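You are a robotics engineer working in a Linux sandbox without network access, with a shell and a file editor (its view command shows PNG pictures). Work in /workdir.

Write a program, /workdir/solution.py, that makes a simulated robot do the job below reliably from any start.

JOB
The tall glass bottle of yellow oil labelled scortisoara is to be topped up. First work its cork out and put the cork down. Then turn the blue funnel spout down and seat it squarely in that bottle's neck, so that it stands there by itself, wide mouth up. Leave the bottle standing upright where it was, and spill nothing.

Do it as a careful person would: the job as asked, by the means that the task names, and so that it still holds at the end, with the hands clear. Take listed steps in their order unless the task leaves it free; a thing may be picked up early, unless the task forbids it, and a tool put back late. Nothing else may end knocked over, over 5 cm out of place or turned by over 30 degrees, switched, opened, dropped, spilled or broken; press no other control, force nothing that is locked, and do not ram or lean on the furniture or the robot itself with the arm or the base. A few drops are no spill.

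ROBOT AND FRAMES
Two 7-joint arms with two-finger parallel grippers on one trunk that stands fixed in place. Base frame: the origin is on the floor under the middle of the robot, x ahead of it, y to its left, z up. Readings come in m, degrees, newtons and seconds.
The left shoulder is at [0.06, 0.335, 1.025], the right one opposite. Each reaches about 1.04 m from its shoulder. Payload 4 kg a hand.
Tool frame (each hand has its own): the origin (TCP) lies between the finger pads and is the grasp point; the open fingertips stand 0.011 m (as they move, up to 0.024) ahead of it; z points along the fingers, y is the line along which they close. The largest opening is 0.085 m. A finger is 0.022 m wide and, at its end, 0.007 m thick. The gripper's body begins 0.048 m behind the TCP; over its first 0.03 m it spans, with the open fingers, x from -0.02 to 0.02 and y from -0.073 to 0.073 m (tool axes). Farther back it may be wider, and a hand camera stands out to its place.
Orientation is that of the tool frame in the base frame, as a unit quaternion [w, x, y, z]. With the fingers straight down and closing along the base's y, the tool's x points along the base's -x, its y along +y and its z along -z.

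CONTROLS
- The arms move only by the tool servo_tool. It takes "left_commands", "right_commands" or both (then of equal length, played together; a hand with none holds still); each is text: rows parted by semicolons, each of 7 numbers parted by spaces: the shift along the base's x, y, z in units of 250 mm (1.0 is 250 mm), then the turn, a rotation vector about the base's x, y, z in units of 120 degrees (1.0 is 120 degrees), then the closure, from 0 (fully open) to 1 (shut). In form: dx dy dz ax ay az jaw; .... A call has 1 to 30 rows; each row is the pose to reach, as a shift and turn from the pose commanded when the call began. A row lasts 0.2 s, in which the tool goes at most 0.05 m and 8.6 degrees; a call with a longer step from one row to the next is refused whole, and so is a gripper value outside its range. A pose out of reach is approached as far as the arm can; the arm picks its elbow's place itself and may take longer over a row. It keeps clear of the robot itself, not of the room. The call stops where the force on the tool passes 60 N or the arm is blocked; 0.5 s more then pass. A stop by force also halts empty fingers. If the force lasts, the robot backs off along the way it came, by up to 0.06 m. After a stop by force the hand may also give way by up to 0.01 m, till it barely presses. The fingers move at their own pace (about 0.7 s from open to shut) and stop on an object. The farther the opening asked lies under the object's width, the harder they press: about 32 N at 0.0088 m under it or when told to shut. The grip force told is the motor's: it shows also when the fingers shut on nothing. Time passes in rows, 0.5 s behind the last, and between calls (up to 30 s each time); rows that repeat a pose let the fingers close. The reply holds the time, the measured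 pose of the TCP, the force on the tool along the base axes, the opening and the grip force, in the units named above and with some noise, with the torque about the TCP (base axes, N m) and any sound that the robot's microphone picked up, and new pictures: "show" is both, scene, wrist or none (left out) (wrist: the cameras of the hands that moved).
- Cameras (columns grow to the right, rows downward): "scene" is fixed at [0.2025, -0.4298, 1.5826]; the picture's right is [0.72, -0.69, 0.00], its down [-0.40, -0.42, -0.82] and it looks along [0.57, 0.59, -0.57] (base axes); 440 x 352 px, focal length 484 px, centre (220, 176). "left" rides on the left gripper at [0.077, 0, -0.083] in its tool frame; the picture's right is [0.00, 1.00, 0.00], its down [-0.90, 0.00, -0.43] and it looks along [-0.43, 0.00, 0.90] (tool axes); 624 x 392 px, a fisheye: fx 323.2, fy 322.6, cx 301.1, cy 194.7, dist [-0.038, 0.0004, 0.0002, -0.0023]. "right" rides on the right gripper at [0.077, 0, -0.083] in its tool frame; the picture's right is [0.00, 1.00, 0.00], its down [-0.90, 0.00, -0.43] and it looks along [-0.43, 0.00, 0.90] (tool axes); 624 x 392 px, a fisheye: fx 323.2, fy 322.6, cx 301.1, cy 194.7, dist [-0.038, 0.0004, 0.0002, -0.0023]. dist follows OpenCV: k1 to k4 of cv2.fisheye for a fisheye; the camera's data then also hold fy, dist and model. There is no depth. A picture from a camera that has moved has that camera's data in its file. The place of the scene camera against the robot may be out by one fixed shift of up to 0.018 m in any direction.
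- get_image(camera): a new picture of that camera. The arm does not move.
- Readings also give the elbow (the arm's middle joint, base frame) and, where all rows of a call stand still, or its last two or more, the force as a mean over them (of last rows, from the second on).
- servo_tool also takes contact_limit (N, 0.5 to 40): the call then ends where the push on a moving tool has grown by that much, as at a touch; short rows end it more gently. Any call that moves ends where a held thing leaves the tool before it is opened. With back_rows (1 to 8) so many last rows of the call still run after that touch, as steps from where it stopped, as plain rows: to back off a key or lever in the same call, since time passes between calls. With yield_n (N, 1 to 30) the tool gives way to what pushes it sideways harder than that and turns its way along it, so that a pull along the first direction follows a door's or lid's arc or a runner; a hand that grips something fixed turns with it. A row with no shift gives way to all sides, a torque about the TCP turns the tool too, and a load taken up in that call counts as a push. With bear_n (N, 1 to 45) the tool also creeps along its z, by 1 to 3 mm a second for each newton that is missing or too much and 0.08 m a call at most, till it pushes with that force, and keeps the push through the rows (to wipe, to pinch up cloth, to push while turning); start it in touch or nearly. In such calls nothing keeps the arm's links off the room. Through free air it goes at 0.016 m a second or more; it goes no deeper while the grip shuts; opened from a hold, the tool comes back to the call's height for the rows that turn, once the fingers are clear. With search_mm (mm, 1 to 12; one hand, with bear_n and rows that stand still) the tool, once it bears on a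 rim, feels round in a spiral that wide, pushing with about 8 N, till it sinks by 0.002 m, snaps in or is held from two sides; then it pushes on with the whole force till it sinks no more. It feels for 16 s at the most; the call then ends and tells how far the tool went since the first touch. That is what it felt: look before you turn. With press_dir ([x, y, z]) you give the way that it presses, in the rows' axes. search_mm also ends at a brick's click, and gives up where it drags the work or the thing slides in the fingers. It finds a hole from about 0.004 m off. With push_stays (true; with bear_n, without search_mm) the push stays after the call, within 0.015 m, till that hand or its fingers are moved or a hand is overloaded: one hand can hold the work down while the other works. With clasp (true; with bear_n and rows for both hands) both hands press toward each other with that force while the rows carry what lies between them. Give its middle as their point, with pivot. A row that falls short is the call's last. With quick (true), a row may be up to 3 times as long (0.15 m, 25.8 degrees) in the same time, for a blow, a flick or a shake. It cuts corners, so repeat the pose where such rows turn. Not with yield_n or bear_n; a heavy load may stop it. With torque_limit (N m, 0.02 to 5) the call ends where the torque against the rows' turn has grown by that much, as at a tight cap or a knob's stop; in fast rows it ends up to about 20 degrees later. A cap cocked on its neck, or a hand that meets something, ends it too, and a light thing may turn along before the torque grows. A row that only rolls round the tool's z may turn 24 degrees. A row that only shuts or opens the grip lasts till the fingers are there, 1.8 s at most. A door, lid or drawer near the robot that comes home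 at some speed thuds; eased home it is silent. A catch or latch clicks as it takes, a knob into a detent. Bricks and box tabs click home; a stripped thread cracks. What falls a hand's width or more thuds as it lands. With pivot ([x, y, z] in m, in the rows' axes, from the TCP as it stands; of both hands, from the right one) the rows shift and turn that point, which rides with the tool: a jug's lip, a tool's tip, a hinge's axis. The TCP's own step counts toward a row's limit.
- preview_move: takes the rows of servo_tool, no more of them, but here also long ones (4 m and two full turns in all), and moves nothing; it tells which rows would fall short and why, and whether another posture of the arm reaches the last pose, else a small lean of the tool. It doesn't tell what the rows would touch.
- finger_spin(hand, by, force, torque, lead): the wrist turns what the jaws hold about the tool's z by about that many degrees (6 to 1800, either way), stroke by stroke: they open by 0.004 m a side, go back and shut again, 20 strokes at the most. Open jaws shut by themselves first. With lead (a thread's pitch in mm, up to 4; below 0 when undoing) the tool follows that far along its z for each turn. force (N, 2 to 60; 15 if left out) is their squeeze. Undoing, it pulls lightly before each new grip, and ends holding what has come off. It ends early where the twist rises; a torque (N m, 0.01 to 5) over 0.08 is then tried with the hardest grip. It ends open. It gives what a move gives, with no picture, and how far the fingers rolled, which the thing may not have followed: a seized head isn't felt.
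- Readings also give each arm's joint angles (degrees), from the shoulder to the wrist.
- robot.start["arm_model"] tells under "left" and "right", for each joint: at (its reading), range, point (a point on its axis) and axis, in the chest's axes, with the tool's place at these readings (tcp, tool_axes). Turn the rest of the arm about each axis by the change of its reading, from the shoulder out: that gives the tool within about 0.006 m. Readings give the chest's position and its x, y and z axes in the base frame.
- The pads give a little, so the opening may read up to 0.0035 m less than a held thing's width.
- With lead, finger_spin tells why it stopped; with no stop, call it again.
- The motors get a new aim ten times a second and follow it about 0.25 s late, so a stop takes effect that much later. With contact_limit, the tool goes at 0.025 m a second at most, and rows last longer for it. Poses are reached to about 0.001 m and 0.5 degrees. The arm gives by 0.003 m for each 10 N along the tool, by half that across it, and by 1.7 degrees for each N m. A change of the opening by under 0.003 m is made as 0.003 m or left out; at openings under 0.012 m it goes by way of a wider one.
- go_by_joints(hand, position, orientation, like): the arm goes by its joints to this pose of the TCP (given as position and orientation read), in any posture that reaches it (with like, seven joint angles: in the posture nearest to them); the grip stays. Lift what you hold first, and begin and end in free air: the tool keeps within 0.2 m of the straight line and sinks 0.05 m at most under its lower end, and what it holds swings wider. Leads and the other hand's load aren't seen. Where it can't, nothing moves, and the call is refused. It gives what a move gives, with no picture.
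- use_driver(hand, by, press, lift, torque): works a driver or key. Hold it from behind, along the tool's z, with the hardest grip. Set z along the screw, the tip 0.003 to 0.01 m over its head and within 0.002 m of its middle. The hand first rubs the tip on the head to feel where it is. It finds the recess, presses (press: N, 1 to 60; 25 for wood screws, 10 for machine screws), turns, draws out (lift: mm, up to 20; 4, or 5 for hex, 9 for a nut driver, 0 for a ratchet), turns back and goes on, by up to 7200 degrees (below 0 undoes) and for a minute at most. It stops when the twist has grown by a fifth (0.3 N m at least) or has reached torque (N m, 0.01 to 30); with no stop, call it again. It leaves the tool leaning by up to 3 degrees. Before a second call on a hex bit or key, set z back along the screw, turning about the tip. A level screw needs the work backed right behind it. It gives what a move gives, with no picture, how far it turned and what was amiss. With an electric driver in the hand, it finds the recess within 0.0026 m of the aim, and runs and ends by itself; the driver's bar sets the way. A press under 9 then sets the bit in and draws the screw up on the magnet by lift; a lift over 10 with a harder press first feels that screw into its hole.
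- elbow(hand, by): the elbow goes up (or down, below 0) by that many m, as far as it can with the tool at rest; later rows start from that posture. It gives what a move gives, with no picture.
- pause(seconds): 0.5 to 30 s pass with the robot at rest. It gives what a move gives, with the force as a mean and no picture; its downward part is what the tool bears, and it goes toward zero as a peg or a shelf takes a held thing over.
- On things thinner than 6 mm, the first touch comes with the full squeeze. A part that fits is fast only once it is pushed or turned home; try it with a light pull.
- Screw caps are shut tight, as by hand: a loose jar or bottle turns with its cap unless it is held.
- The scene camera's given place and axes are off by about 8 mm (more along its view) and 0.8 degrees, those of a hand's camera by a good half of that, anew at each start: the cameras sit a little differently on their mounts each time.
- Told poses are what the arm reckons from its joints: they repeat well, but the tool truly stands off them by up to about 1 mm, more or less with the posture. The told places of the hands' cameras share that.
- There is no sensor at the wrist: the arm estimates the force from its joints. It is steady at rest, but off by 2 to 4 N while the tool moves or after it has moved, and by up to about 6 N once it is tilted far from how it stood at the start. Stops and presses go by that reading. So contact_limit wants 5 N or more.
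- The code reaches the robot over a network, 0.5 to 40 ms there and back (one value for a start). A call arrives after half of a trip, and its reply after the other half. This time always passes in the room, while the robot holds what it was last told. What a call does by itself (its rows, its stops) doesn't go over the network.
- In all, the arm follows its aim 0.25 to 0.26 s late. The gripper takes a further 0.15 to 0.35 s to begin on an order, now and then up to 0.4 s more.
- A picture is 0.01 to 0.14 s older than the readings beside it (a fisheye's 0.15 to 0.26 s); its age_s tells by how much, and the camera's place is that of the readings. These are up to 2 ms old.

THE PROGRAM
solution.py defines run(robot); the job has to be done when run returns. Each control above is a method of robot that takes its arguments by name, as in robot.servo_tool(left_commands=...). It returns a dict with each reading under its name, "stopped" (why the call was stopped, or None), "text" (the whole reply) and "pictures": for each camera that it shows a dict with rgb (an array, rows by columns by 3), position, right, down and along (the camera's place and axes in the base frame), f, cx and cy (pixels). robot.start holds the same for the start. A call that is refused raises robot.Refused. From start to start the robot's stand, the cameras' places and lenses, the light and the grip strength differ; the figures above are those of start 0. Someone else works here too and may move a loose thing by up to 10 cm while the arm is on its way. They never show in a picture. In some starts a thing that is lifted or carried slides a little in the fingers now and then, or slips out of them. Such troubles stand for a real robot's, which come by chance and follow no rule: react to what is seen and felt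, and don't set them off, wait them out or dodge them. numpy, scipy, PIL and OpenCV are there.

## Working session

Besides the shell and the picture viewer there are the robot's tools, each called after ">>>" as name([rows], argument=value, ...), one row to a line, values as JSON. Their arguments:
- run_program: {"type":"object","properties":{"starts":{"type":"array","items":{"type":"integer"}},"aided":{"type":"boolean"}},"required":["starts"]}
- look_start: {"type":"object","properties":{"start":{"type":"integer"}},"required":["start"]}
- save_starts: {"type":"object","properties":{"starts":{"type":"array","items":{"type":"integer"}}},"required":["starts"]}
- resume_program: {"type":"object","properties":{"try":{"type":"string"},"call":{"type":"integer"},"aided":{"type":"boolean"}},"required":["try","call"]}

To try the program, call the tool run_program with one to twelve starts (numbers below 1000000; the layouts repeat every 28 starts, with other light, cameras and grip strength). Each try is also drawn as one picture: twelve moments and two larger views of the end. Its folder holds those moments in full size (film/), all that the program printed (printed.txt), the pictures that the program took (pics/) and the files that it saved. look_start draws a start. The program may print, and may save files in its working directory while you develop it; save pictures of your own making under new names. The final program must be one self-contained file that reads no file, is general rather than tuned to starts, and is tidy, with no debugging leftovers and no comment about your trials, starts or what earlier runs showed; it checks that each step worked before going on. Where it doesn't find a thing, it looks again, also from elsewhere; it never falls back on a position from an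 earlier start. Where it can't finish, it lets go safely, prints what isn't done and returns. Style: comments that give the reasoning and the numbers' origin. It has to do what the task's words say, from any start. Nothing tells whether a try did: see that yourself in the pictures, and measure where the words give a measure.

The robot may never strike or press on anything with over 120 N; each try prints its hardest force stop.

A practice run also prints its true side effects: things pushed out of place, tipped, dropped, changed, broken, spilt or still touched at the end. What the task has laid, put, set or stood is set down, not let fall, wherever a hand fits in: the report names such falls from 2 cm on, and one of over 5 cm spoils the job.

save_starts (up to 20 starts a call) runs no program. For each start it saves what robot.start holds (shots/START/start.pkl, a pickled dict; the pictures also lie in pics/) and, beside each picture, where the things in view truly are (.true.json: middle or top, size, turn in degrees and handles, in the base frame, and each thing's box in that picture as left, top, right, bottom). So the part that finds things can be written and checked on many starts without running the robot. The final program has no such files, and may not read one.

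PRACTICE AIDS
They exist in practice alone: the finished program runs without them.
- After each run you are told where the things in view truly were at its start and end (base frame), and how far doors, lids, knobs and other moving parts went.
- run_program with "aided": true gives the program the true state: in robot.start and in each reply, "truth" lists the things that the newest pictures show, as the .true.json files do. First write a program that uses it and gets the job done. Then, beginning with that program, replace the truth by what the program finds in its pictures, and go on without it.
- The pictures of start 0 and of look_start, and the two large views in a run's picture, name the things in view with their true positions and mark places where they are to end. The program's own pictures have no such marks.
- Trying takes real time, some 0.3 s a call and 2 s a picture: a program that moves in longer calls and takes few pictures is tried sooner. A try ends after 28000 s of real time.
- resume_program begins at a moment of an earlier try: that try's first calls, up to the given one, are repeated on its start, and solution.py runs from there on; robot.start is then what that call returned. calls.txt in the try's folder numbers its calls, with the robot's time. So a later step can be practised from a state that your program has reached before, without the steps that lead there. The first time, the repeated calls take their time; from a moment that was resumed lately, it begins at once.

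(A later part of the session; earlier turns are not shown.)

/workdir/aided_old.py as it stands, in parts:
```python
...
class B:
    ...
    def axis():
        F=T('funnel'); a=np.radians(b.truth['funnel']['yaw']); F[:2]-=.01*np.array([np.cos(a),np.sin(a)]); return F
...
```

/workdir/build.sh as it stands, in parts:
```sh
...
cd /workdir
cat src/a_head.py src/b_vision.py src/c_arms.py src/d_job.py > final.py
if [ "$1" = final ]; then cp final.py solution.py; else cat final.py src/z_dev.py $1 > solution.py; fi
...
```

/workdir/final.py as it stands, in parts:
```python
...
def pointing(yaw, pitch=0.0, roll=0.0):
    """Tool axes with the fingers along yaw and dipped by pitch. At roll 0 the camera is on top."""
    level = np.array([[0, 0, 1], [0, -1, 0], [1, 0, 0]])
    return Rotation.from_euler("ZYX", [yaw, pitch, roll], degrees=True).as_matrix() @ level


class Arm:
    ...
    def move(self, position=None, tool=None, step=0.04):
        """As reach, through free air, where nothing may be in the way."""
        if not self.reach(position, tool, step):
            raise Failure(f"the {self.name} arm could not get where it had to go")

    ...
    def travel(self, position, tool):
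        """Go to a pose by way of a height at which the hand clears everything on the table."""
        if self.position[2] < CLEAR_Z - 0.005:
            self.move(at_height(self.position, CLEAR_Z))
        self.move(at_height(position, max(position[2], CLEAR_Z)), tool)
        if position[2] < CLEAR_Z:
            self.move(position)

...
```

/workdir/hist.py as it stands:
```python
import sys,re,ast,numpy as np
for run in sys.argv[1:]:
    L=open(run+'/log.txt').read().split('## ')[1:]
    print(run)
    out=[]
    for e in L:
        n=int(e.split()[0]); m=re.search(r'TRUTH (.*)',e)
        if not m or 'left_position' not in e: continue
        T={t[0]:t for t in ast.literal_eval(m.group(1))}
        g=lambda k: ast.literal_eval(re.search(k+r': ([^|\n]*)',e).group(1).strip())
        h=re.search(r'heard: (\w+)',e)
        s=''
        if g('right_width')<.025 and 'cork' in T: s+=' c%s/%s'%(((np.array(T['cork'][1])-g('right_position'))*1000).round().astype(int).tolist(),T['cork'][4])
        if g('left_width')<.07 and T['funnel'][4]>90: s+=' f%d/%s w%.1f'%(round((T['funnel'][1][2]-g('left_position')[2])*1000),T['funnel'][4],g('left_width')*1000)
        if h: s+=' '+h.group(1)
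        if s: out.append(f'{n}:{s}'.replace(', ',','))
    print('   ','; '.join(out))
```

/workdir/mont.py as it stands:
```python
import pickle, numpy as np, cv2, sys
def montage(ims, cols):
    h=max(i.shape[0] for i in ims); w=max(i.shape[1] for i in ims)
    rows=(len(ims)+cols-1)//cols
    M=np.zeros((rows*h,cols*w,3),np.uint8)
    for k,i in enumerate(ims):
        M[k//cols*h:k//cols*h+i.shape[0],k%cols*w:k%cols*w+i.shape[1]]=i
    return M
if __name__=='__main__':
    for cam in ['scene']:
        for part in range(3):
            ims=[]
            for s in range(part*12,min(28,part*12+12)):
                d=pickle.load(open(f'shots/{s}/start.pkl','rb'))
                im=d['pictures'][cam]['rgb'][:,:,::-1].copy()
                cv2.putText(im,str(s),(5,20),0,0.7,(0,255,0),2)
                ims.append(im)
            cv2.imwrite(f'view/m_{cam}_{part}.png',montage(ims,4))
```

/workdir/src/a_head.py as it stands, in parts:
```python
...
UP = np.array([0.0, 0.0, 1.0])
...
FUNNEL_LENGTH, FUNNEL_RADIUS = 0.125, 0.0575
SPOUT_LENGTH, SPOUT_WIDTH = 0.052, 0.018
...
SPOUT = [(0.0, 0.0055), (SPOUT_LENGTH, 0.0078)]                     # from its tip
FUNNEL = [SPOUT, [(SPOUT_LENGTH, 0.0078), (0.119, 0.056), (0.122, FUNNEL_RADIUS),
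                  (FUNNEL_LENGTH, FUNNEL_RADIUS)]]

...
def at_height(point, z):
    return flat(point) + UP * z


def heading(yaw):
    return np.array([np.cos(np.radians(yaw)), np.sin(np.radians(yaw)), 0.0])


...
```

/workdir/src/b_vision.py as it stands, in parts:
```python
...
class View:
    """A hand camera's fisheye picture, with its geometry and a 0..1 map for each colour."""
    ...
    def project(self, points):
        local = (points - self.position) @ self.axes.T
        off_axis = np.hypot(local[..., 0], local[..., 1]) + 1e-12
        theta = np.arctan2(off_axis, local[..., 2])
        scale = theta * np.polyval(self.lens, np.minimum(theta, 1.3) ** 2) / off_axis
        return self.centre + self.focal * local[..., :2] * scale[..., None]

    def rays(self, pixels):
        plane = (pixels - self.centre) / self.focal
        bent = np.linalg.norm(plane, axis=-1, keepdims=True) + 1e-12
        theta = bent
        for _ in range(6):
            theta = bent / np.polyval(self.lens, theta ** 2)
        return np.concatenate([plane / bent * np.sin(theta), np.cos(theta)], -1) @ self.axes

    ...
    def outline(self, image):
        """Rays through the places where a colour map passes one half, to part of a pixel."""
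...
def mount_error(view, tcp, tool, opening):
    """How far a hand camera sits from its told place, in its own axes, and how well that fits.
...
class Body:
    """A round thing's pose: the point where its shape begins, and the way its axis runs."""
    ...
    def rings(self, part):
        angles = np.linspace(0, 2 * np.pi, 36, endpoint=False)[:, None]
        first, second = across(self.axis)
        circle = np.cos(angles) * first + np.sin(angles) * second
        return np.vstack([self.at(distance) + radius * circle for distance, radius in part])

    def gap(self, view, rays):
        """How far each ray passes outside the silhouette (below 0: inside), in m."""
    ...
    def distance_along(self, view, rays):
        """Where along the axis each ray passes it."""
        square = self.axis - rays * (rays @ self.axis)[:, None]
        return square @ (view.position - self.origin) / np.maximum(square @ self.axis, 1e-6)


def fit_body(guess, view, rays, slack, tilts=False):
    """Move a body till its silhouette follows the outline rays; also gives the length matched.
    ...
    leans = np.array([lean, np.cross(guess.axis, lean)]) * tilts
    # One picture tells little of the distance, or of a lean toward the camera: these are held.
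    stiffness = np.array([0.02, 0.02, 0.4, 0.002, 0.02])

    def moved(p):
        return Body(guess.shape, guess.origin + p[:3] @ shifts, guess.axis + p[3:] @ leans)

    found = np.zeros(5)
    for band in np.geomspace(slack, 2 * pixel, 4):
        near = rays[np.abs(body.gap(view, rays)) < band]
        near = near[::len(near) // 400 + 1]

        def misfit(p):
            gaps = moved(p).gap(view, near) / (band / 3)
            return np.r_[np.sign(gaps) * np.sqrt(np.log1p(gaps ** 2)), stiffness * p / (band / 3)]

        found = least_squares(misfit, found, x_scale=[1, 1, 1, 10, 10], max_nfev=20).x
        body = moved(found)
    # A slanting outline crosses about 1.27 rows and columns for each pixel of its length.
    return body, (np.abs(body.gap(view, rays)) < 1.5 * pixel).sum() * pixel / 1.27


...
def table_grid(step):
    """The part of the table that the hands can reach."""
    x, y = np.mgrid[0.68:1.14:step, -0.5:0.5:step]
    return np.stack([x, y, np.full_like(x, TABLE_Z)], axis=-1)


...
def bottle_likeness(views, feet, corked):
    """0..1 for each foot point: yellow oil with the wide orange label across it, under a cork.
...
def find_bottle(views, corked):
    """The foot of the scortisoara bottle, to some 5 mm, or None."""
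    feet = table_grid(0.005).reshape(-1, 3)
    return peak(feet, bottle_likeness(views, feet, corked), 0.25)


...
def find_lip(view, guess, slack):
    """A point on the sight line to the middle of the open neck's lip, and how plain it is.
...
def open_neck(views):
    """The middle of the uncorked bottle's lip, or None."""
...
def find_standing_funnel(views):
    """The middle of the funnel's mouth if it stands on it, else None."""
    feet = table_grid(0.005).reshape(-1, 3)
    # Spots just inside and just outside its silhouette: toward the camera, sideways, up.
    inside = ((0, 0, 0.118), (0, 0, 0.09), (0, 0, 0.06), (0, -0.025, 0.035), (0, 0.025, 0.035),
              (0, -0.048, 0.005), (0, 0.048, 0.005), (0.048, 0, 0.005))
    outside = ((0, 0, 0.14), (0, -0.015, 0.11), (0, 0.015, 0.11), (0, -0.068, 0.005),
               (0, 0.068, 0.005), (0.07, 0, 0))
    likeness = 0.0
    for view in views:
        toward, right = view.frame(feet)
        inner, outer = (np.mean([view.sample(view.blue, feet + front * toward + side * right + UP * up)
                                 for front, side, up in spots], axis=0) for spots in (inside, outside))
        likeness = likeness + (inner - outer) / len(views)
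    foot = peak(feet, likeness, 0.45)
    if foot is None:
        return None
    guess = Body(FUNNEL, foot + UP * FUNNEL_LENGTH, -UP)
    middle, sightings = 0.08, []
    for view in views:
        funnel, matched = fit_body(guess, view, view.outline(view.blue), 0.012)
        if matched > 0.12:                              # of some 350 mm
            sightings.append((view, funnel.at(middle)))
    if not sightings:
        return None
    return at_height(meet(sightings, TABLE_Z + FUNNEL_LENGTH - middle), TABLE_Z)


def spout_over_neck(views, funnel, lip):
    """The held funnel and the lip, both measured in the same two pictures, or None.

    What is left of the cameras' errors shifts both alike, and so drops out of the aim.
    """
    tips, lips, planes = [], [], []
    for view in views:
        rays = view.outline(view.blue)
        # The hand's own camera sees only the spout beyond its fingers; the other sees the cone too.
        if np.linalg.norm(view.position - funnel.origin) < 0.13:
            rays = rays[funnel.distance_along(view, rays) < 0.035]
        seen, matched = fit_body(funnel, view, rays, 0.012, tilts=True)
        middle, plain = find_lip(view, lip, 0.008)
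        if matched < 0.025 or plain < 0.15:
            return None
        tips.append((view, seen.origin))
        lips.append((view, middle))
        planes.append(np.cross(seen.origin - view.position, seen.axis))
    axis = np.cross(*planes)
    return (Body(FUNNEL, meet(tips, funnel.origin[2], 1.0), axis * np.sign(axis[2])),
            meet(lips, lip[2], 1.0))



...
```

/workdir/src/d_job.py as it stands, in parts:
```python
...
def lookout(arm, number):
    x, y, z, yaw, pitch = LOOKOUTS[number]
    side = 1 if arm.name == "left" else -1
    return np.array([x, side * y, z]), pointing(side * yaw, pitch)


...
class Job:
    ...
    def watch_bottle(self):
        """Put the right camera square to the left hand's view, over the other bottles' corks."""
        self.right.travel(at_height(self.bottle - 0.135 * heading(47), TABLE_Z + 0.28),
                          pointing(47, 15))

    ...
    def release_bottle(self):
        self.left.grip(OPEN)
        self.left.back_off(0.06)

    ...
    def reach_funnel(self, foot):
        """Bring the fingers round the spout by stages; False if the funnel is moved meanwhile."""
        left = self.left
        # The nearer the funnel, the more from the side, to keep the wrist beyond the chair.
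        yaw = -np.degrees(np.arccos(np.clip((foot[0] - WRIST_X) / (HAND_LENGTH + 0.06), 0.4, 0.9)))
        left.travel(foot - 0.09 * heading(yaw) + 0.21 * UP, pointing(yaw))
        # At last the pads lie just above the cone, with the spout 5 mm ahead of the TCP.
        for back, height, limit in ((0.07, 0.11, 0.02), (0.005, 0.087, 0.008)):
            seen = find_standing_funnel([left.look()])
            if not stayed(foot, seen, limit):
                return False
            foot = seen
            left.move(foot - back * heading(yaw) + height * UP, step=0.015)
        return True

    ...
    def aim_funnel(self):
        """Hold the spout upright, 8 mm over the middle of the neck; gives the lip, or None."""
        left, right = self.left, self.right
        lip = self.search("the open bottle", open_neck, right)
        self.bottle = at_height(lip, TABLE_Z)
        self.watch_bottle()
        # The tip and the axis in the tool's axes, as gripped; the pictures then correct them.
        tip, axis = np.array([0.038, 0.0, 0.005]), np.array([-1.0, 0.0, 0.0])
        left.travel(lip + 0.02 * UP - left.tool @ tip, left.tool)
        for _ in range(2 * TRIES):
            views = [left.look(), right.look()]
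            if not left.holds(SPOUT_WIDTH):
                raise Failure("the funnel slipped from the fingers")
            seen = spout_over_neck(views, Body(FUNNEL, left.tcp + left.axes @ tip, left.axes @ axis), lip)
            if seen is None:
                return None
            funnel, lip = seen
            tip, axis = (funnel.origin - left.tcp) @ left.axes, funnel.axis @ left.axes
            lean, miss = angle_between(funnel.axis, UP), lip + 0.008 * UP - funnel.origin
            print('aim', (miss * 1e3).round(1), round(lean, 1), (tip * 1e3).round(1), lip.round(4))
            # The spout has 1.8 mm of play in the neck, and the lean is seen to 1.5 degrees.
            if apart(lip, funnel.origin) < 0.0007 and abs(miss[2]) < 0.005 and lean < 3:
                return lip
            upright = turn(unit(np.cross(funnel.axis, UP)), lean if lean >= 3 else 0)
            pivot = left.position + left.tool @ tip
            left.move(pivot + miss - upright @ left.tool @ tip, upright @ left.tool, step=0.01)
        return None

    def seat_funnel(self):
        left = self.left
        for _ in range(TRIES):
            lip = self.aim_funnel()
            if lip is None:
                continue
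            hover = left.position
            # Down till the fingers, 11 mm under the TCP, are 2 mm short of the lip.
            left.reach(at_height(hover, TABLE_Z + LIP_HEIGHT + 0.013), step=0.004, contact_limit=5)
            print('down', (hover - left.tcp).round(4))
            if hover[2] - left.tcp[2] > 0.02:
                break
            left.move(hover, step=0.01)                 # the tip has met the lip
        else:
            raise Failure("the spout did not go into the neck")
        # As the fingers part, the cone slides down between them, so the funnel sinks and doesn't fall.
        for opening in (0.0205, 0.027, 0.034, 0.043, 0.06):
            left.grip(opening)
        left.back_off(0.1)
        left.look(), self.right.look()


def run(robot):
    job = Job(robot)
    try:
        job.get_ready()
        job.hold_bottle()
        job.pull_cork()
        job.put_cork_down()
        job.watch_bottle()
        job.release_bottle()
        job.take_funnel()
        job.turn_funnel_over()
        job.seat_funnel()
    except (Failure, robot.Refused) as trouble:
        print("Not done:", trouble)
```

```bash
cd /workdir && cat > dv.py <<'E'
import glob,pickle,time,sys
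exec(open('src/a_head.py').read()+open('src/b_vision.py').read())
from mont import montage
np.set_printoptions(precision=1,suppress=True,linewidth=220,sign=' ',floatmode='fixed')
def q2R(q): return Rotation.from_quat([q[1],q[2],q[3],q[0]]).as_matrix()
def pose(p,h): r=p['read']; return np.array(r[h+'_position']),q2R(r[h+'_orientation'])
def shot(p): return View(p),*pose(p,p['cam']),p['read'][p['cam']+'_width']
def th(p,name):
    c=[t for t in p['truth'] or [] if t['name']==name]
    return max(c,key=lambda t:t['centre'][1]) if c else None
def runs(*gs): return [r for g in gs for r in sorted(glob.glob('runs/'+g),key=lambda s:(s.split('_')[0],int(s.split('start')[1])))]
class Run:
    def __init__(s,r):
        s.name=r; s.P=pickle.load(open(r+'/pics.pkl','rb')); s.E={}
        for p in s.P:
            if 'get_ready' in p['tag'] and p['cam'] not in s.E: s.E[p['cam']]=mount_error(*shot(p))[0]
    def V(s,i): return View(s.P[i],s.E.get(s.P[i]['cam'],(0,0,0)))
    def idx(s,*words): return [i for i,p in enumerate(s.P) if all(w in p['tag'] for w in words)]
def draw(im,v,body,col=(0,255,0),k=1):
    for part in body.shape:
        px=v.project(body.rings(part))*k+(k-1)/2
        h=cv2.convexHull(np.float32(px)); cv2.polylines(im,[np.int32(h*16)],True,col,1,cv2.LINE_AA,4)
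E
cat > t1.py <<'E'
from dv import *
R=Run('runs/012_start3'); P=R.P
for i in (13,15,16,19,20): print(i,(find_standing_funnel([R.V(i)]+([R.V(14)] if i==13 else []))-[.88,.1,.75])*1e3)
for i in (21,22,27,28):
    v=R.V(i); feet=table_grid(.005).reshape(-1,3); print(i,bottle_likeness([v],feet,False).max(),find_bottle([v],False), open_neck([v]))
ims=[]
for i in (21,23,24,25,26,27):
    v=R.V(i); im=P[i]['rgb'][:,:,::-1].copy()
    if 23<=i<=26:
        tcp,ax=pose(P[i],'left'); g=Body(FUNNEL,tcp+ax@[.036,-.001,.005],-ax[:,0]); rays=v.outline(v.blue)
        if P[i]['cam']=='left': rays=rays[g.distance_along(v,rays)<.035]
        b,m=fit_body(g,v,rays,.012,True); l,pl=find_lip(v,np.array([.8882,-.0893,.9603]),.008); print(i,m,pl,np.linalg.norm(v.position-g.origin)); draw(im,v,b)
    ims.append(im)
cv2.imwrite('view/v.png',montage(ims,3))
E
python3 t1.py
```

```text
13 [-1.3  1.5  0.0]
15 [-1.5  1.4  0.0]Traceback (most recent call last):
  File "/workdir/t1.py", line 3, in <module>
    for i in (13,15,16,19,20): print(i,(find_standing_funnel([R.V(i)]+([R.V(14)] if i==13 else []))-[.88,.1,.75])*1e3)
                                        ~~~~~~~~~~~~~~~~~~~~~~~~~~~~~~~~~~~~~~~~~~~~~~~~~~~~~~~~~~~^~~~~~~~~~~~~
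TypeError: unsupported operand type(s) for -: 'NoneType' and 'list'
```

View /workdir/view/v.png

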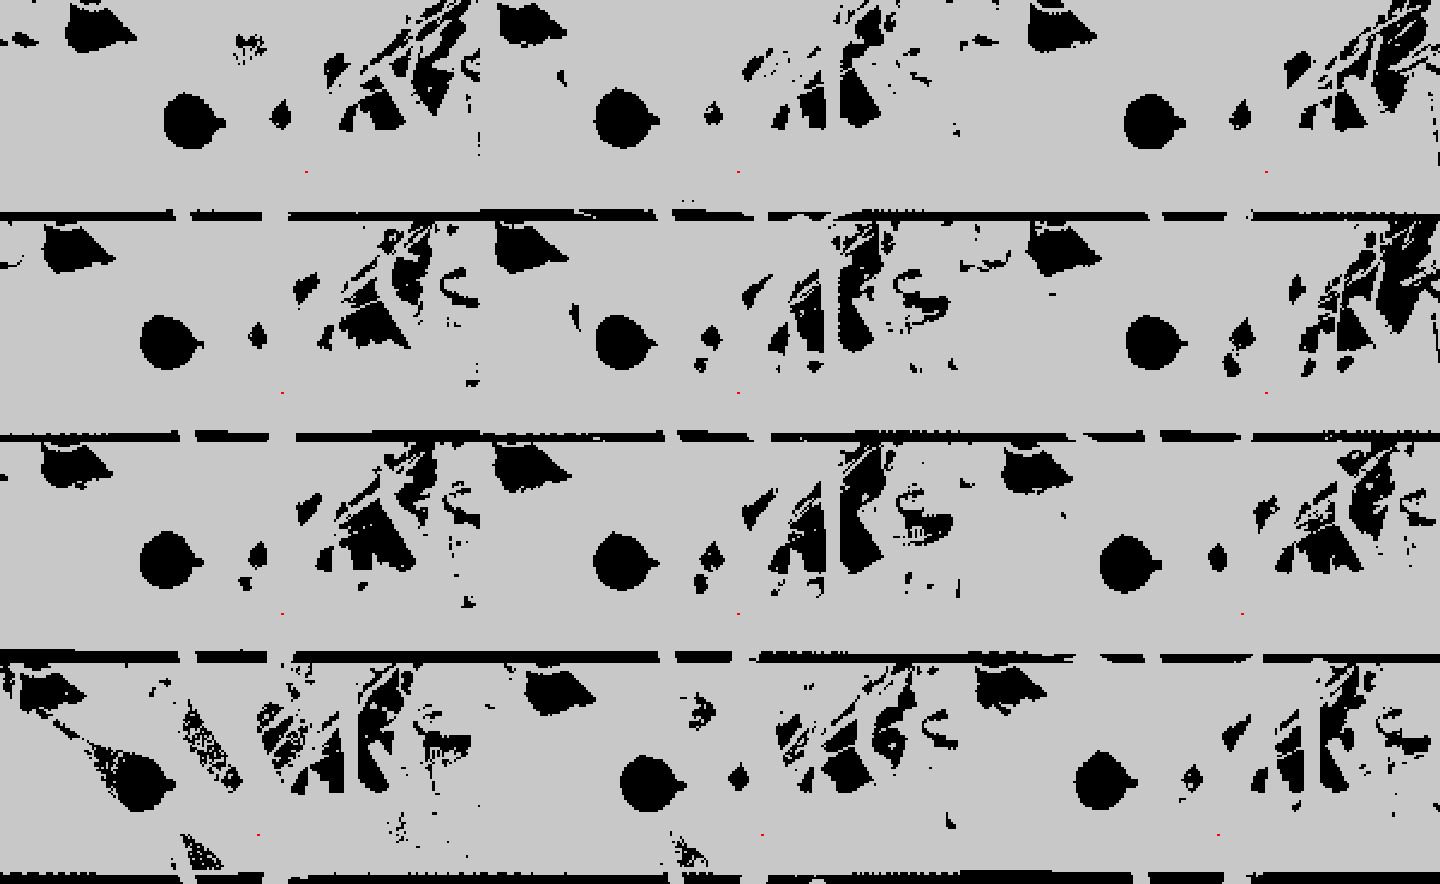

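```bash
cd /workdir && cat > t1.py <<'E'
from dv import *
R=Run('runs/012_start3'); P=R.P
ims=[]
for i in (15,16,20):
    v=R.V(i); g=Body(FUNNEL,[.88,.1,.875],-UP); b,m=fit_body(g,v,v.outline(v.blue),.012); print(i,(b.origin-g.origin)*1e3,m)
    im=P[i]['rgb'][:,:,::-1].copy(); draw(im,v,b); ims.append(im)
for i in (21,22,27,28):
    v=R.V(i); feet=table_grid(.005).reshape(-1,3); print(i,bottle_likeness([v],feet,False).max(),find_bottle([v],False), open_neck([v]))
for i in (21,23,24,25,26,27):
    v=R.V(i); im=P[i]['rgb'][:,:,::-1].copy()
    if 23<=i<=26:
        tcp,ax=pose(P[i],'left'); g=Body(FUNNEL,tcp+ax@[.036,-.001,.005],-ax[:,0]); rays=v.outline(v.blue)
        if P[i]['cam']=='left': rays=rays[g.distance_along(v,rays)<.035]
        b,m=fit_body(g,v,rays,.012,True); l,pl=find_lip(v,np.array([.8882,-.0893,.9603]),.008); print(i,m,pl,np.linalg.norm(v.position-g.origin)); draw(im,v,b)
    ims.append(im)
cv2.imwrite('view/v.png',montage(ims,3))
E
python3 t1.py
```

```text
15 [-2.5  1.9  1.7] 0.13026874397171131
16 [-0.5 -0.6 -0.8] 0.10281348508863615
20 [ 0.6 -0.3 -1.9] 0.1583933692255372
21 0.099989906 None None
22 0.90655816 [ 0.9 -0.1  0.8] [ 0.9 -0.1  1.0]
27 0.11773952 None None
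28 0.856764 [ 0.9 -0.1  0.8] [ 0.9 -0.1  1.0]
23 0.028293810421744753 0.7446333 0.08666858657426148
24 0.18750424541034028 0.8077700894610998 0.23322346238821184
25 0.01915416683768688 0.6758082 0.08639665864686052
26 0.2647664671184169 0.771531548921038 0.24150467368731976
```

View /workdir/view/v.png

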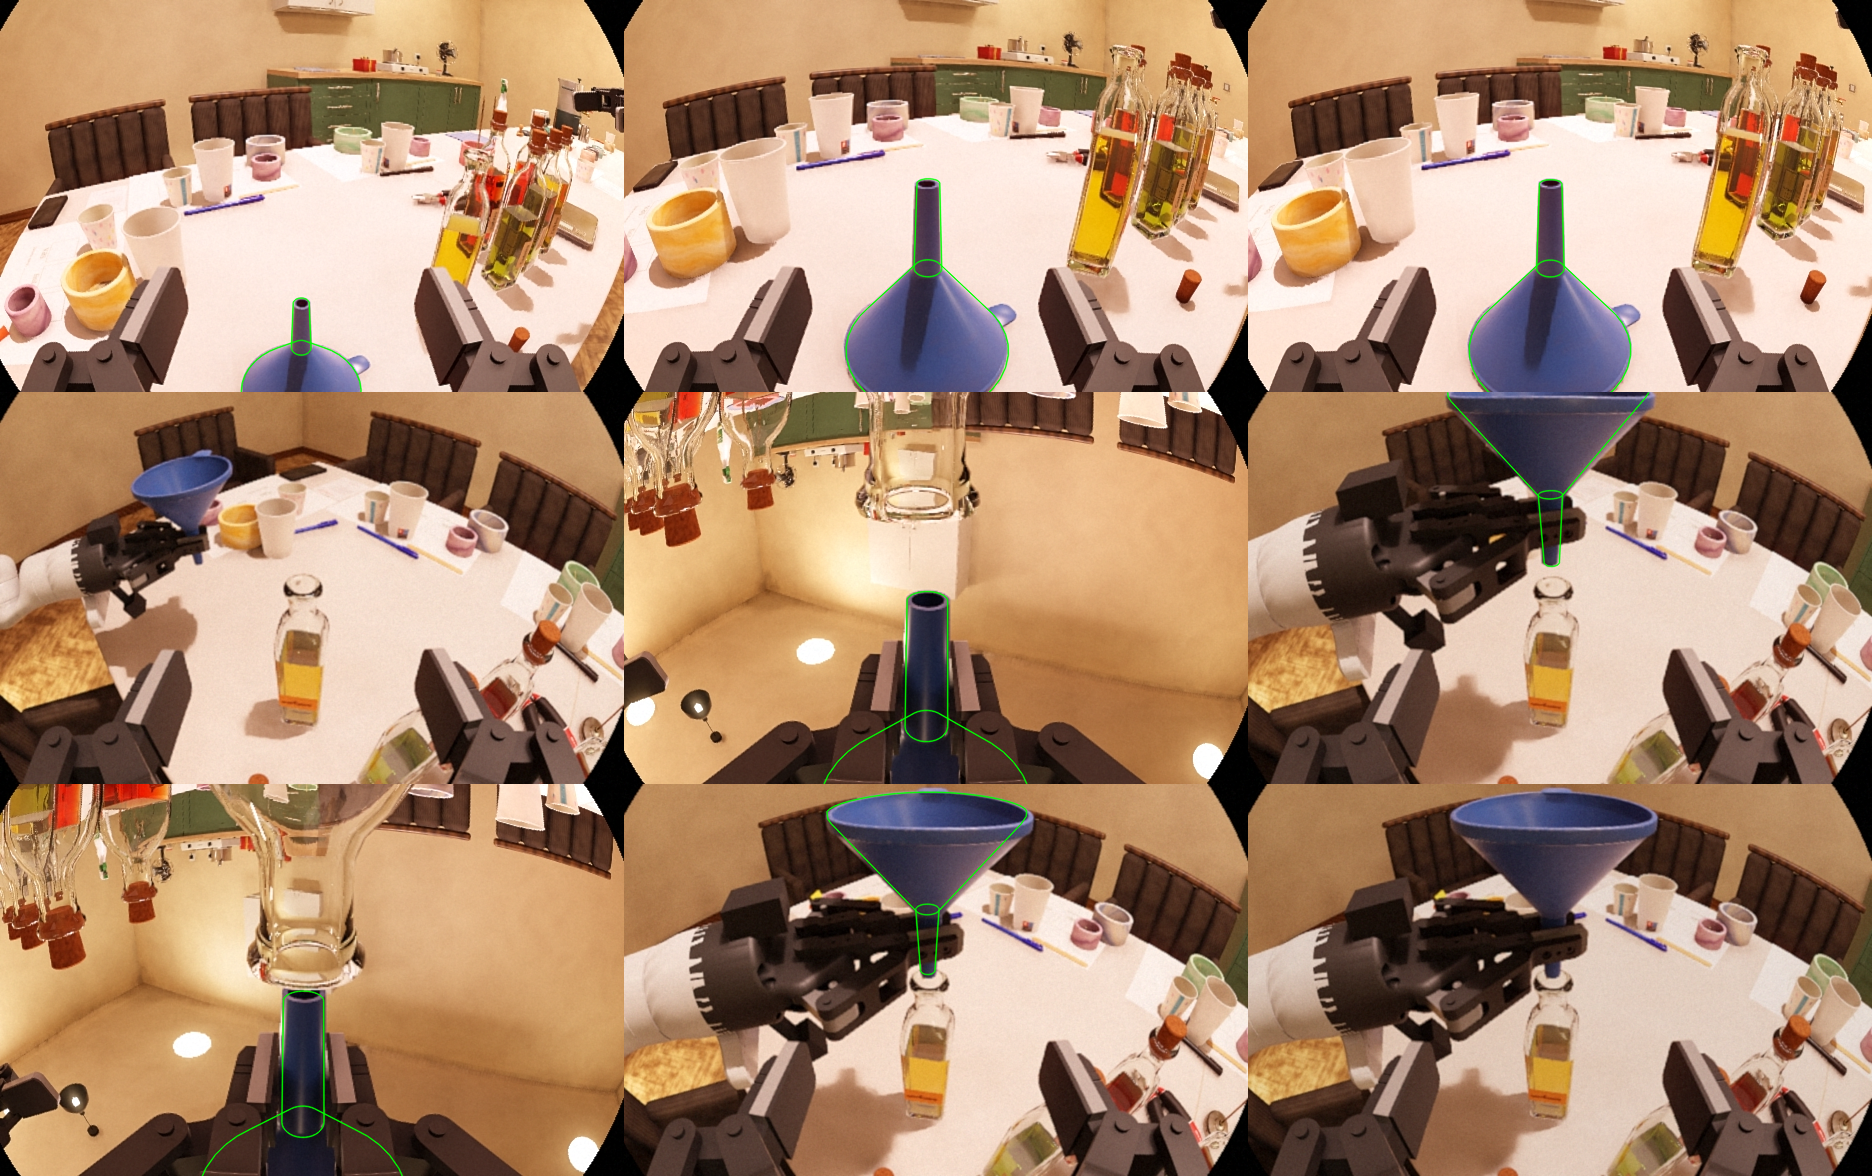

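```bash
cd /workdir && cat > t1.py <<'E'
from dv import *
ims=[]
for r,ii in (('runs/012_start3',(25,26)),('runs/012_start11',None)):
  R=Run(r); P=R.P
  for i in ii or R.idx('aim_funnel<seat')[-2:]:
    v=R.V(i); k=4; im=cv2.resize(P[i]['rgb'][:,:,::-1],None,fx=k,fy=k,interpolation=cv2.INTER_CUBIC)
    tcp,ax=pose(P[i],'left'); g=Body(FUNNEL,tcp+ax@[.036,-.001,.005],-ax[:,0]); rays=v.outline(v.blue)
    for x,y in v.project(v.position+rays)*k+1.5: cv2.circle(im,(int(x),int(y)),1,(0,255,255),-1)
    if P[i]['cam']=='left': rays=rays[g.distance_along(v,rays)<.035]
    b,m=fit_body(g,v,rays,.012,True); draw(im,v,b,k=k)
    ims.append(im[140*k:370*k,185*k:420*k] if P[i]['cam']=='left' else im[0:230*k,185*k:420*k])
cv2.imwrite('view/v.png',montage(ims,2))
E
python3 t1.py
```

```text
(no output)
```

View /workdir/view/v.png

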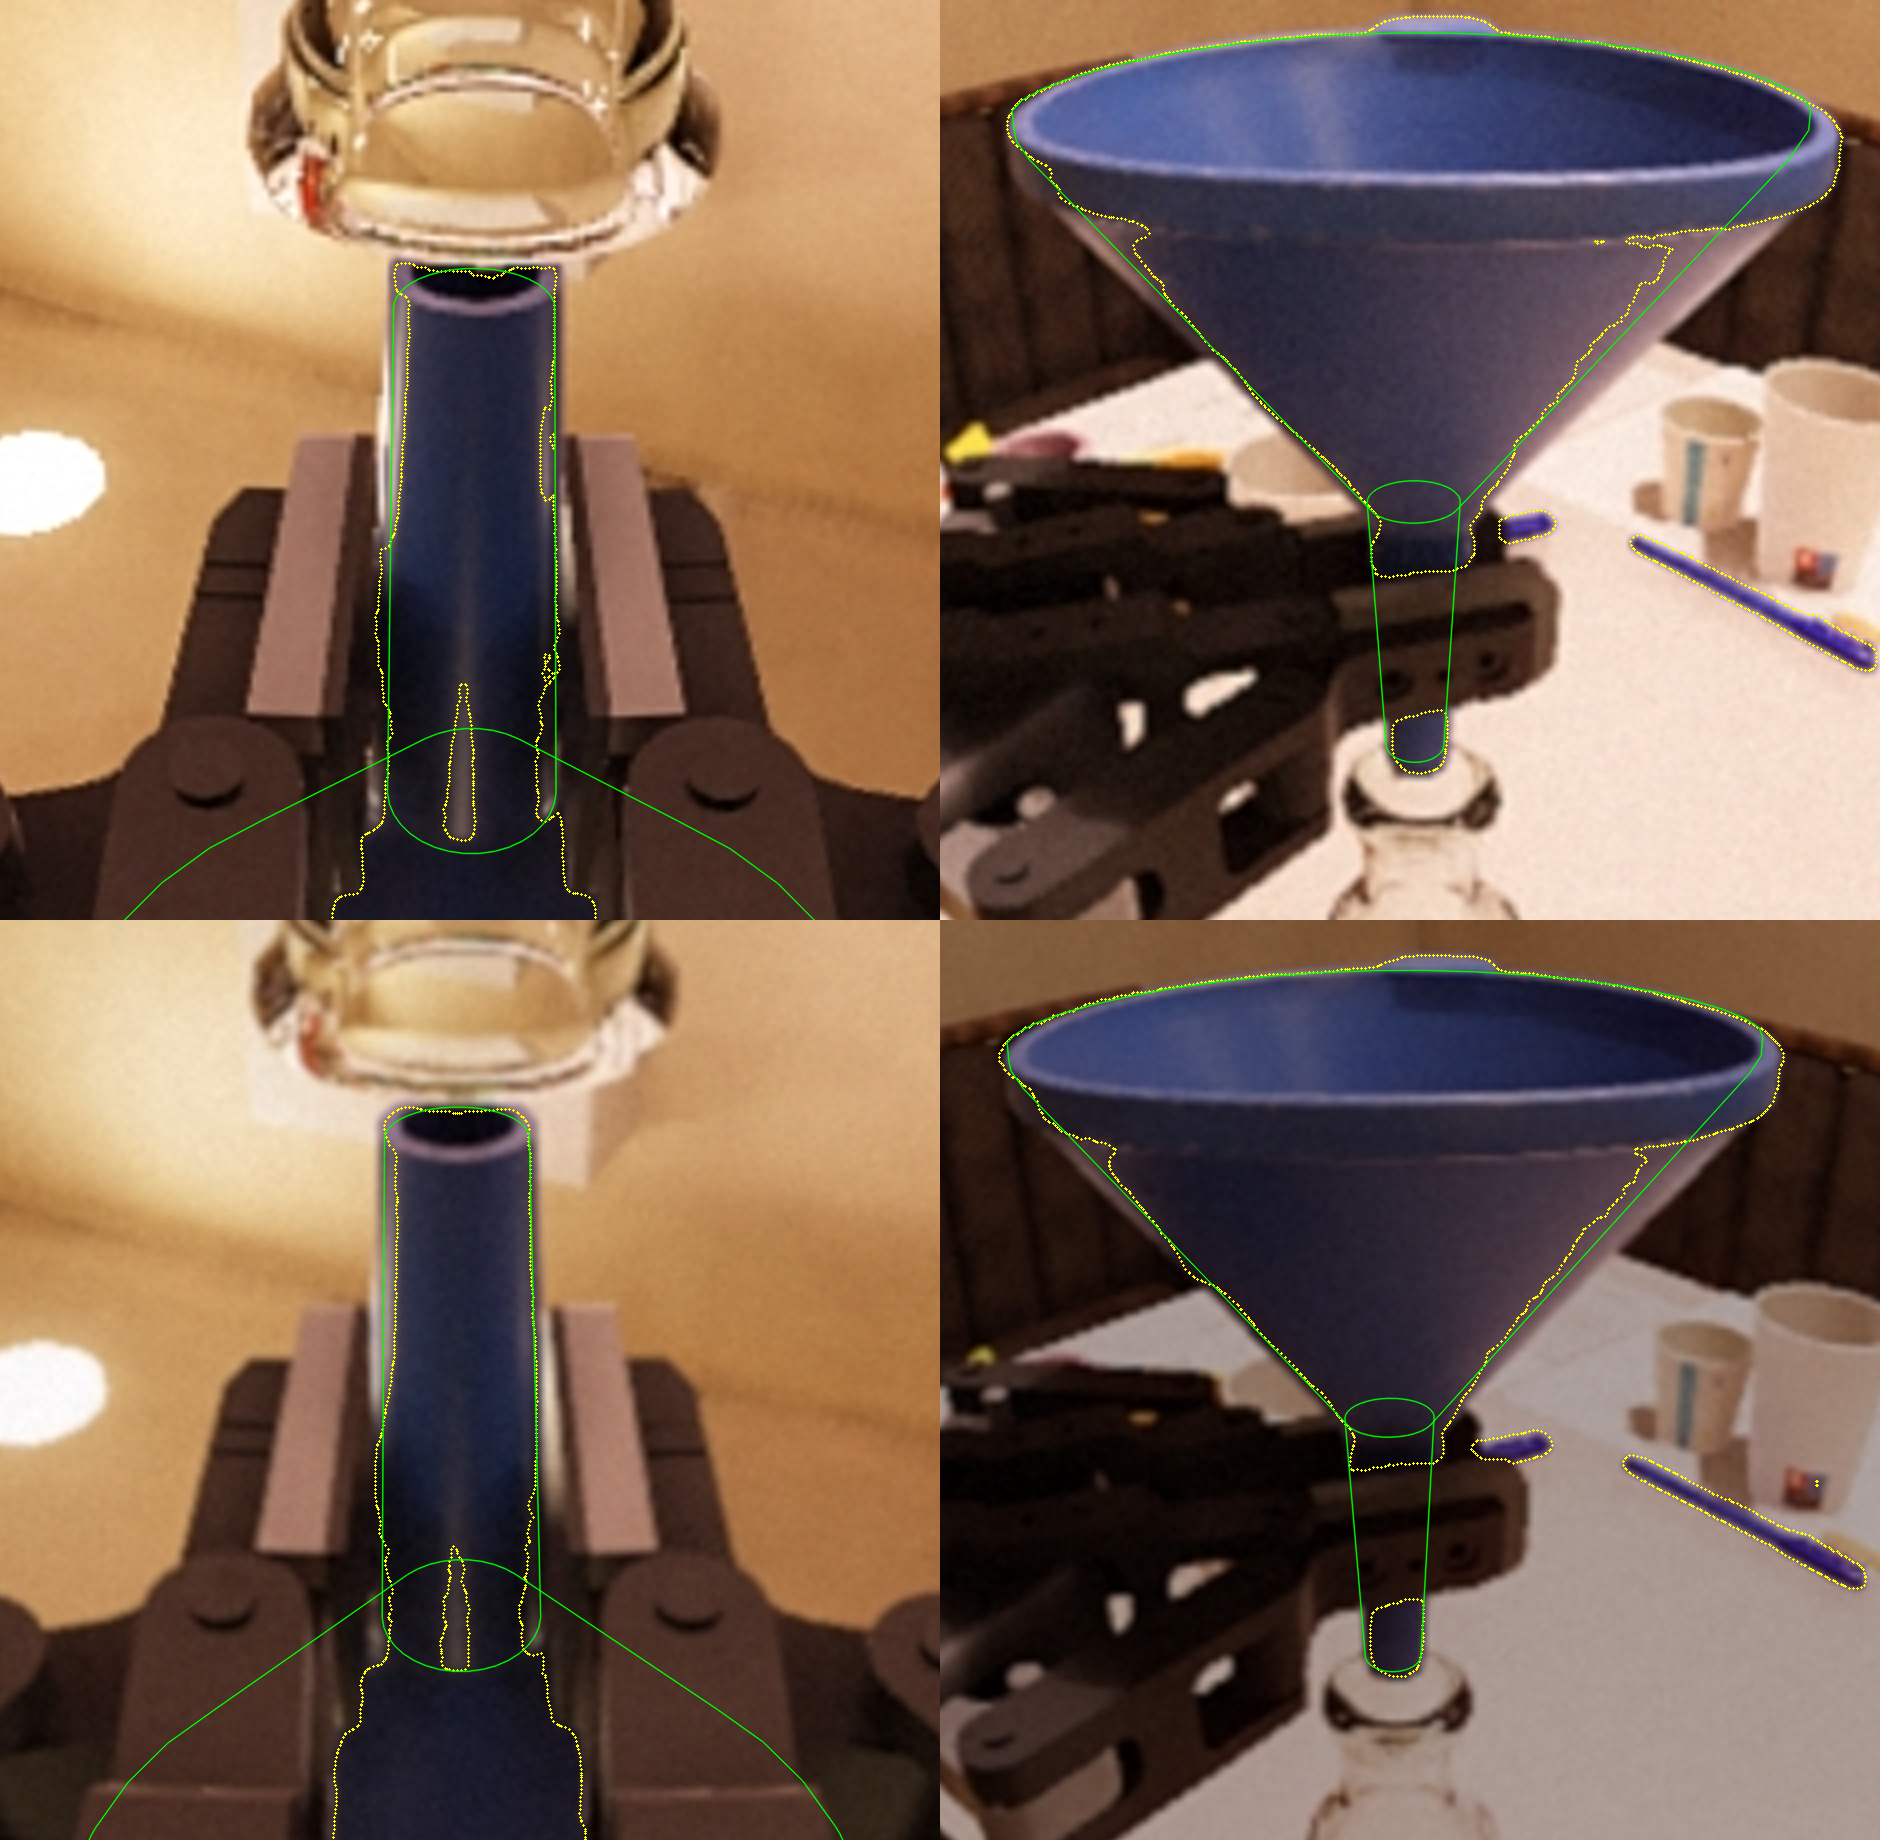

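```bash
cd /workdir && python3 - <<'E'
s=open('src/a_head.py').read()
s=s.replace('''FUNNEL = [SPOUT, [(SPOUT_LENGTH, 0.0078), (0.119, 0.056), (0.122, FUNNEL_RADIUS),
                  (FUNNEL_LENGTH, FUNNEL_RADIUS)]]''','''FUNNEL = [SPOUT, [(SPOUT_LENGTH, 0.0078), (0.118, FUNNEL_RADIUS), (FUNNEL_LENGTH, FUNNEL_RADIUS)]]''')
open('src/a_head.py','w').write(s)
s=open('src/b_vision.py').read()
s=s.replace('''    return body, (np.abs(body.gap(view, rays)) < 1.5 * pixel).sum() * pixel / 1.27''','''    return body, (np.abs(body.gap(view, rays)) < max(1.5 * pixel, 0.001)).sum() * pixel / 1.27''')
s=s.replace("np.geomspace(slack, 2 * pixel, 4)","np.geomspace(slack, max(2 * pixel, 0.0015), 4)")
old=s[s.index("        # The hand's own camera sees only the spout"):s.index("        middle, plain = find_lip(view, lip, 0.008)")]
new='''        # The cone's flanks mirror the table and lose their colour, so spout and rim must do. The
        # hand's own camera sees only the part of the spout that stands out of its fingers.
        along = funnel.distance_along(view, rays)
        own = np.linalg.norm(view.position - funnel.origin) < 0.13
        rays = rays[along < 0.03] if own else rays[(along < 0.03) | (along > 0.12)]
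        seen, matched = fit_body(funnel, view, rays, 0.012, tilts=True)
'''
s=s.replace(old,new)
s=s.replace("        if matched > 0.12:                              # of some 350 mm","        if matched > 0.1:                               # of some 350 mm")
open('src/b_vision.py','w').write(s)
s=open('src/d_job.py').read()
s=s.replace("left.travel(foot - 0.09 * heading(yaw) + 0.21 * UP, pointing(yaw))","left.travel(foot - 0.09 * heading(yaw) + 0.21 * UP, pointing(yaw, 18))")
s=s.replace("left.move(foot - back * heading(yaw) + height * UP, step=0.015)","left.move(foot - back * heading(yaw) + height * UP, pointing(yaw), step=0.015)")
s=s.replace("lip + 0.008 * UP - funnel.origin","lip + 0.012 * UP - funnel.origin").replace("8 mm over the middle","12 mm over the middle").replace("lip + 0.02 * UP - left.tool @ tip","lip + 0.016 * UP - left.tool @ tip").replace("hover[2] - left.tcp[2] > 0.02:","hover[2] - left.tcp[2] > 0.024:")
s=s.replace('''        job.watch_bottle()
        job.release_bottle()''','''        job.right.travel(*lookout(job.right, 0))
        job.release_bottle()''')
open('src/d_job.py','w').write(s)
E
cat > t1.py <<'E'
from dv import *
for r in runs('011*','012*'):
  P=pickle.load(open(r+'/pics.pkl','rb'))
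  if '011' in r:
    R=Run(r); R.E={'left':mount_error(*shot(P[3]))[0],'right':mount_error(*shot(P[4]))[0]}; i=12 if 'start11' in r else 10
  else: R=Run(r); i=R.idx('aim_funnel<seat','left')[-1]
  tf=th(P[i],'funnel'); tip=np.array(tf['centre'])-.01*heading(tf['yaw'])-UP*.0625; lip=at_height(th(P[i+1],'oil bottle')['centre'],.961)
  tcp,ax=pose(P[i],'left')
  out=spout_over_neck([R.V(i),R.V(i+1)],Body(FUNNEL,tip+[.003,-.003,.002],UP),lip+[-.003,.002,0])
  if out is None: print(r,None); continue
  fu,li=out
  print(r,'tip',(fu.origin-tip)*1e3,fu.axis[:2]*57,'lip',(li-lip)*1e3,'rel',(fu.origin-tip-li+lip)*1e3,'tilt',tf['tilt'],'true tip in hand',(tip-tcp)@ax*1e3)
E
python3 t1.py
```

```text
runs/011_start0 tip [-1.6  1.0  1.6] [ 0.7 -0.1] lip [-1.8  1.5  0.0] rel [ 0.3 -0.5  1.6] tilt 180 true tip in hand [ 39.2   0.7   5.4]
runs/011_start2 tip [ 2.9  0.9  1.1] [ 0.1 -0.3] lip [ 1.6  0.2 -0.3] rel [ 1.3  0.6  1.3] tilt 180 true tip in hand [38.4 -0.2  3.7]
runs/011_start3 tip [-0.5 -2.2  0.7] [-0.2  0.6] lip [-2.3 -1.3  0.1] rel [ 1.8 -0.9  0.7] tilt 180 true tip in hand [ 36.5   0.3   3.5]
runs/011_start4 tip [-1.7 -1.3 -1.5] [ 0.5  0.5] lip [-2.6 -1.4 -1.5] rel [ 0.9  0.1 -0.0] tilt 180 true tip in hand [35.6 -0.8  4.4]
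runs/011_start5 tip [-2.0  0.2  2.0] [ 0.2  0.0] lip [-2.0  1.1  0.1] rel [ 0.0 -0.9  1.8] tilt 180 true tip in hand [ 38.7   0.4   5.7]
runs/011_start6 tip [-0.8  0.4  3.3] [ 0.1  0.5] lip [-0.9 -0.2 -0.2] rel [ 0.2  0.7  3.5] tilt 180 true tip in hand [ 39.2   0.7   5.0]
runs/011_start7 tip [ 1.4 -3.1  2.4] [ 0.4  0.8] lip [ 0.6 -3.5  1.2] rel [ 0.8  0.4  1.1] tilt 180 true tip in hand [38.6 -0.0  4.7]
runs/011_start8 tip [ 5.3 -1.9 -0.2] [ 0.8 -1.1] lip [ 0.9  3.6 -0.8] rel [ 4.5 -5.4  0.6] tilt 180 true tip in hand [ 29.7   0.5   4.2]
runs/011_start9 tip [-0.9 -1.9  0.9] [ 0.7  1.2] lip [-1.9 -1.2 -1.1] rel [ 1.0 -0.7  2.0] tilt 180 true tip in hand [ 37.4   0.3   4.6]
runs/011_start10 tip [ 1.7  0.4  1.0] [ 0.4  0.8] lip [ 0.5  1.0  0.2] rel [ 1.2 -0.6  0.8] tilt 180 true tip in hand [36.3 -1.1  4.8]
runs/011_start11 tip [-0.1  0.3  3.1] [-0.0  0.4] lip [-0.2 -0.4 -0.2] rel [ 0.0  0.7  3.4] tilt 180 true tip in hand [39.5 -0.0  4.4]
runs/011_start12 tip [ 3.0  1.4  1.6] [ 0.0  0.3] lip [ 1.7  1.6  0.3] rel [ 1.3 -0.2  1.3] tilt 180 true tip in hand [ 37.7   0.2   4.2]
runs/012_start3 tip [-0.5 -1.1 -1.7] [ 0.6 -0.1] lip [-1.8 -1.3  0.3] rel [ 1.3  0.2 -2.0] tilt 180 true tip in hand [35.5 -0.3  4.0]
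runs/012_start11 tip [-0.8  0.9  0.9] [ 0.1  0.3] lip [-0.4  0.0 -0.2] rel [-0.4  0.9  1.1] tilt 180 true tip in hand [38.5 -0.4  5.0]
```

```bash
cd /workdir && python3 hist.py runs/011_start8 | tail -30; cat > t1.py <<'E'
from dv import *
ims=[]
for r in runs('011_start8','011_start3'):
  R=Run(r); P=R.P; R.E={'left':mount_error(*shot(P[3]))[0],'right':mount_error(*shot(P[4]))[0]}
  for i in (10,11):
    tf=th(P[10],'funnel'); tip=np.array(tf['centre'])-.01*heading(tf['yaw'])-UP*.0625
    v=R.V(i); k=3; im=cv2.resize(P[i]['rgb'][:,:,::-1],None,fx=k,fy=k,interpolation=cv2.INTER_CUBIC)
    g=Body(FUNNEL,tip+[.003,-.003,.002],UP); rays=v.outline(v.blue); al=g.distance_along(v,rays)
    rays=rays[al<.03] if P[i]['cam']=='left' else rays[(al<.03)|(al>.12)]
    for x,y in v.project(v.position+rays)*k+1: cv2.circle(im,(int(x),int(y)),1,(0,255,255),-1)
    b,m=fit_body(g,v,rays,.012,True); draw(im,v,b,k=k)
    ims.append(im[140*k:370*k,185*k:420*k] if P[i]['cam']=='left' else im[0:230*k,185*k:420*k])
cv2.imwrite('view/v.png',montage(ims,2))
E
python3 t1.py
```

```text
runs/011_start8
    12: c[5,1,-18]/0; 13: c[4,1,-18]/0 pop; 14: c[4,1,-18]/0; 15: c[4,1,-18]/0; 16: c[3,1,-18]/1; 17: c[3,1,-17]/0; 30: f-9/91 w17.7; 31: f32/180 w17.1; 32: f33/180 w17.1; 33: f32/180 w17.1; 34: f32/180 w17.1; 35: f33/180 w17.1; 37: f32/180 w17.1; 38: f20/179 w20.4; 39: f15/179 w27.6; 40: f10/179 w34.5; 41: f4/179 w42.9; 42: f2/178 w59.7; 43: f1/178 w59.7
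```

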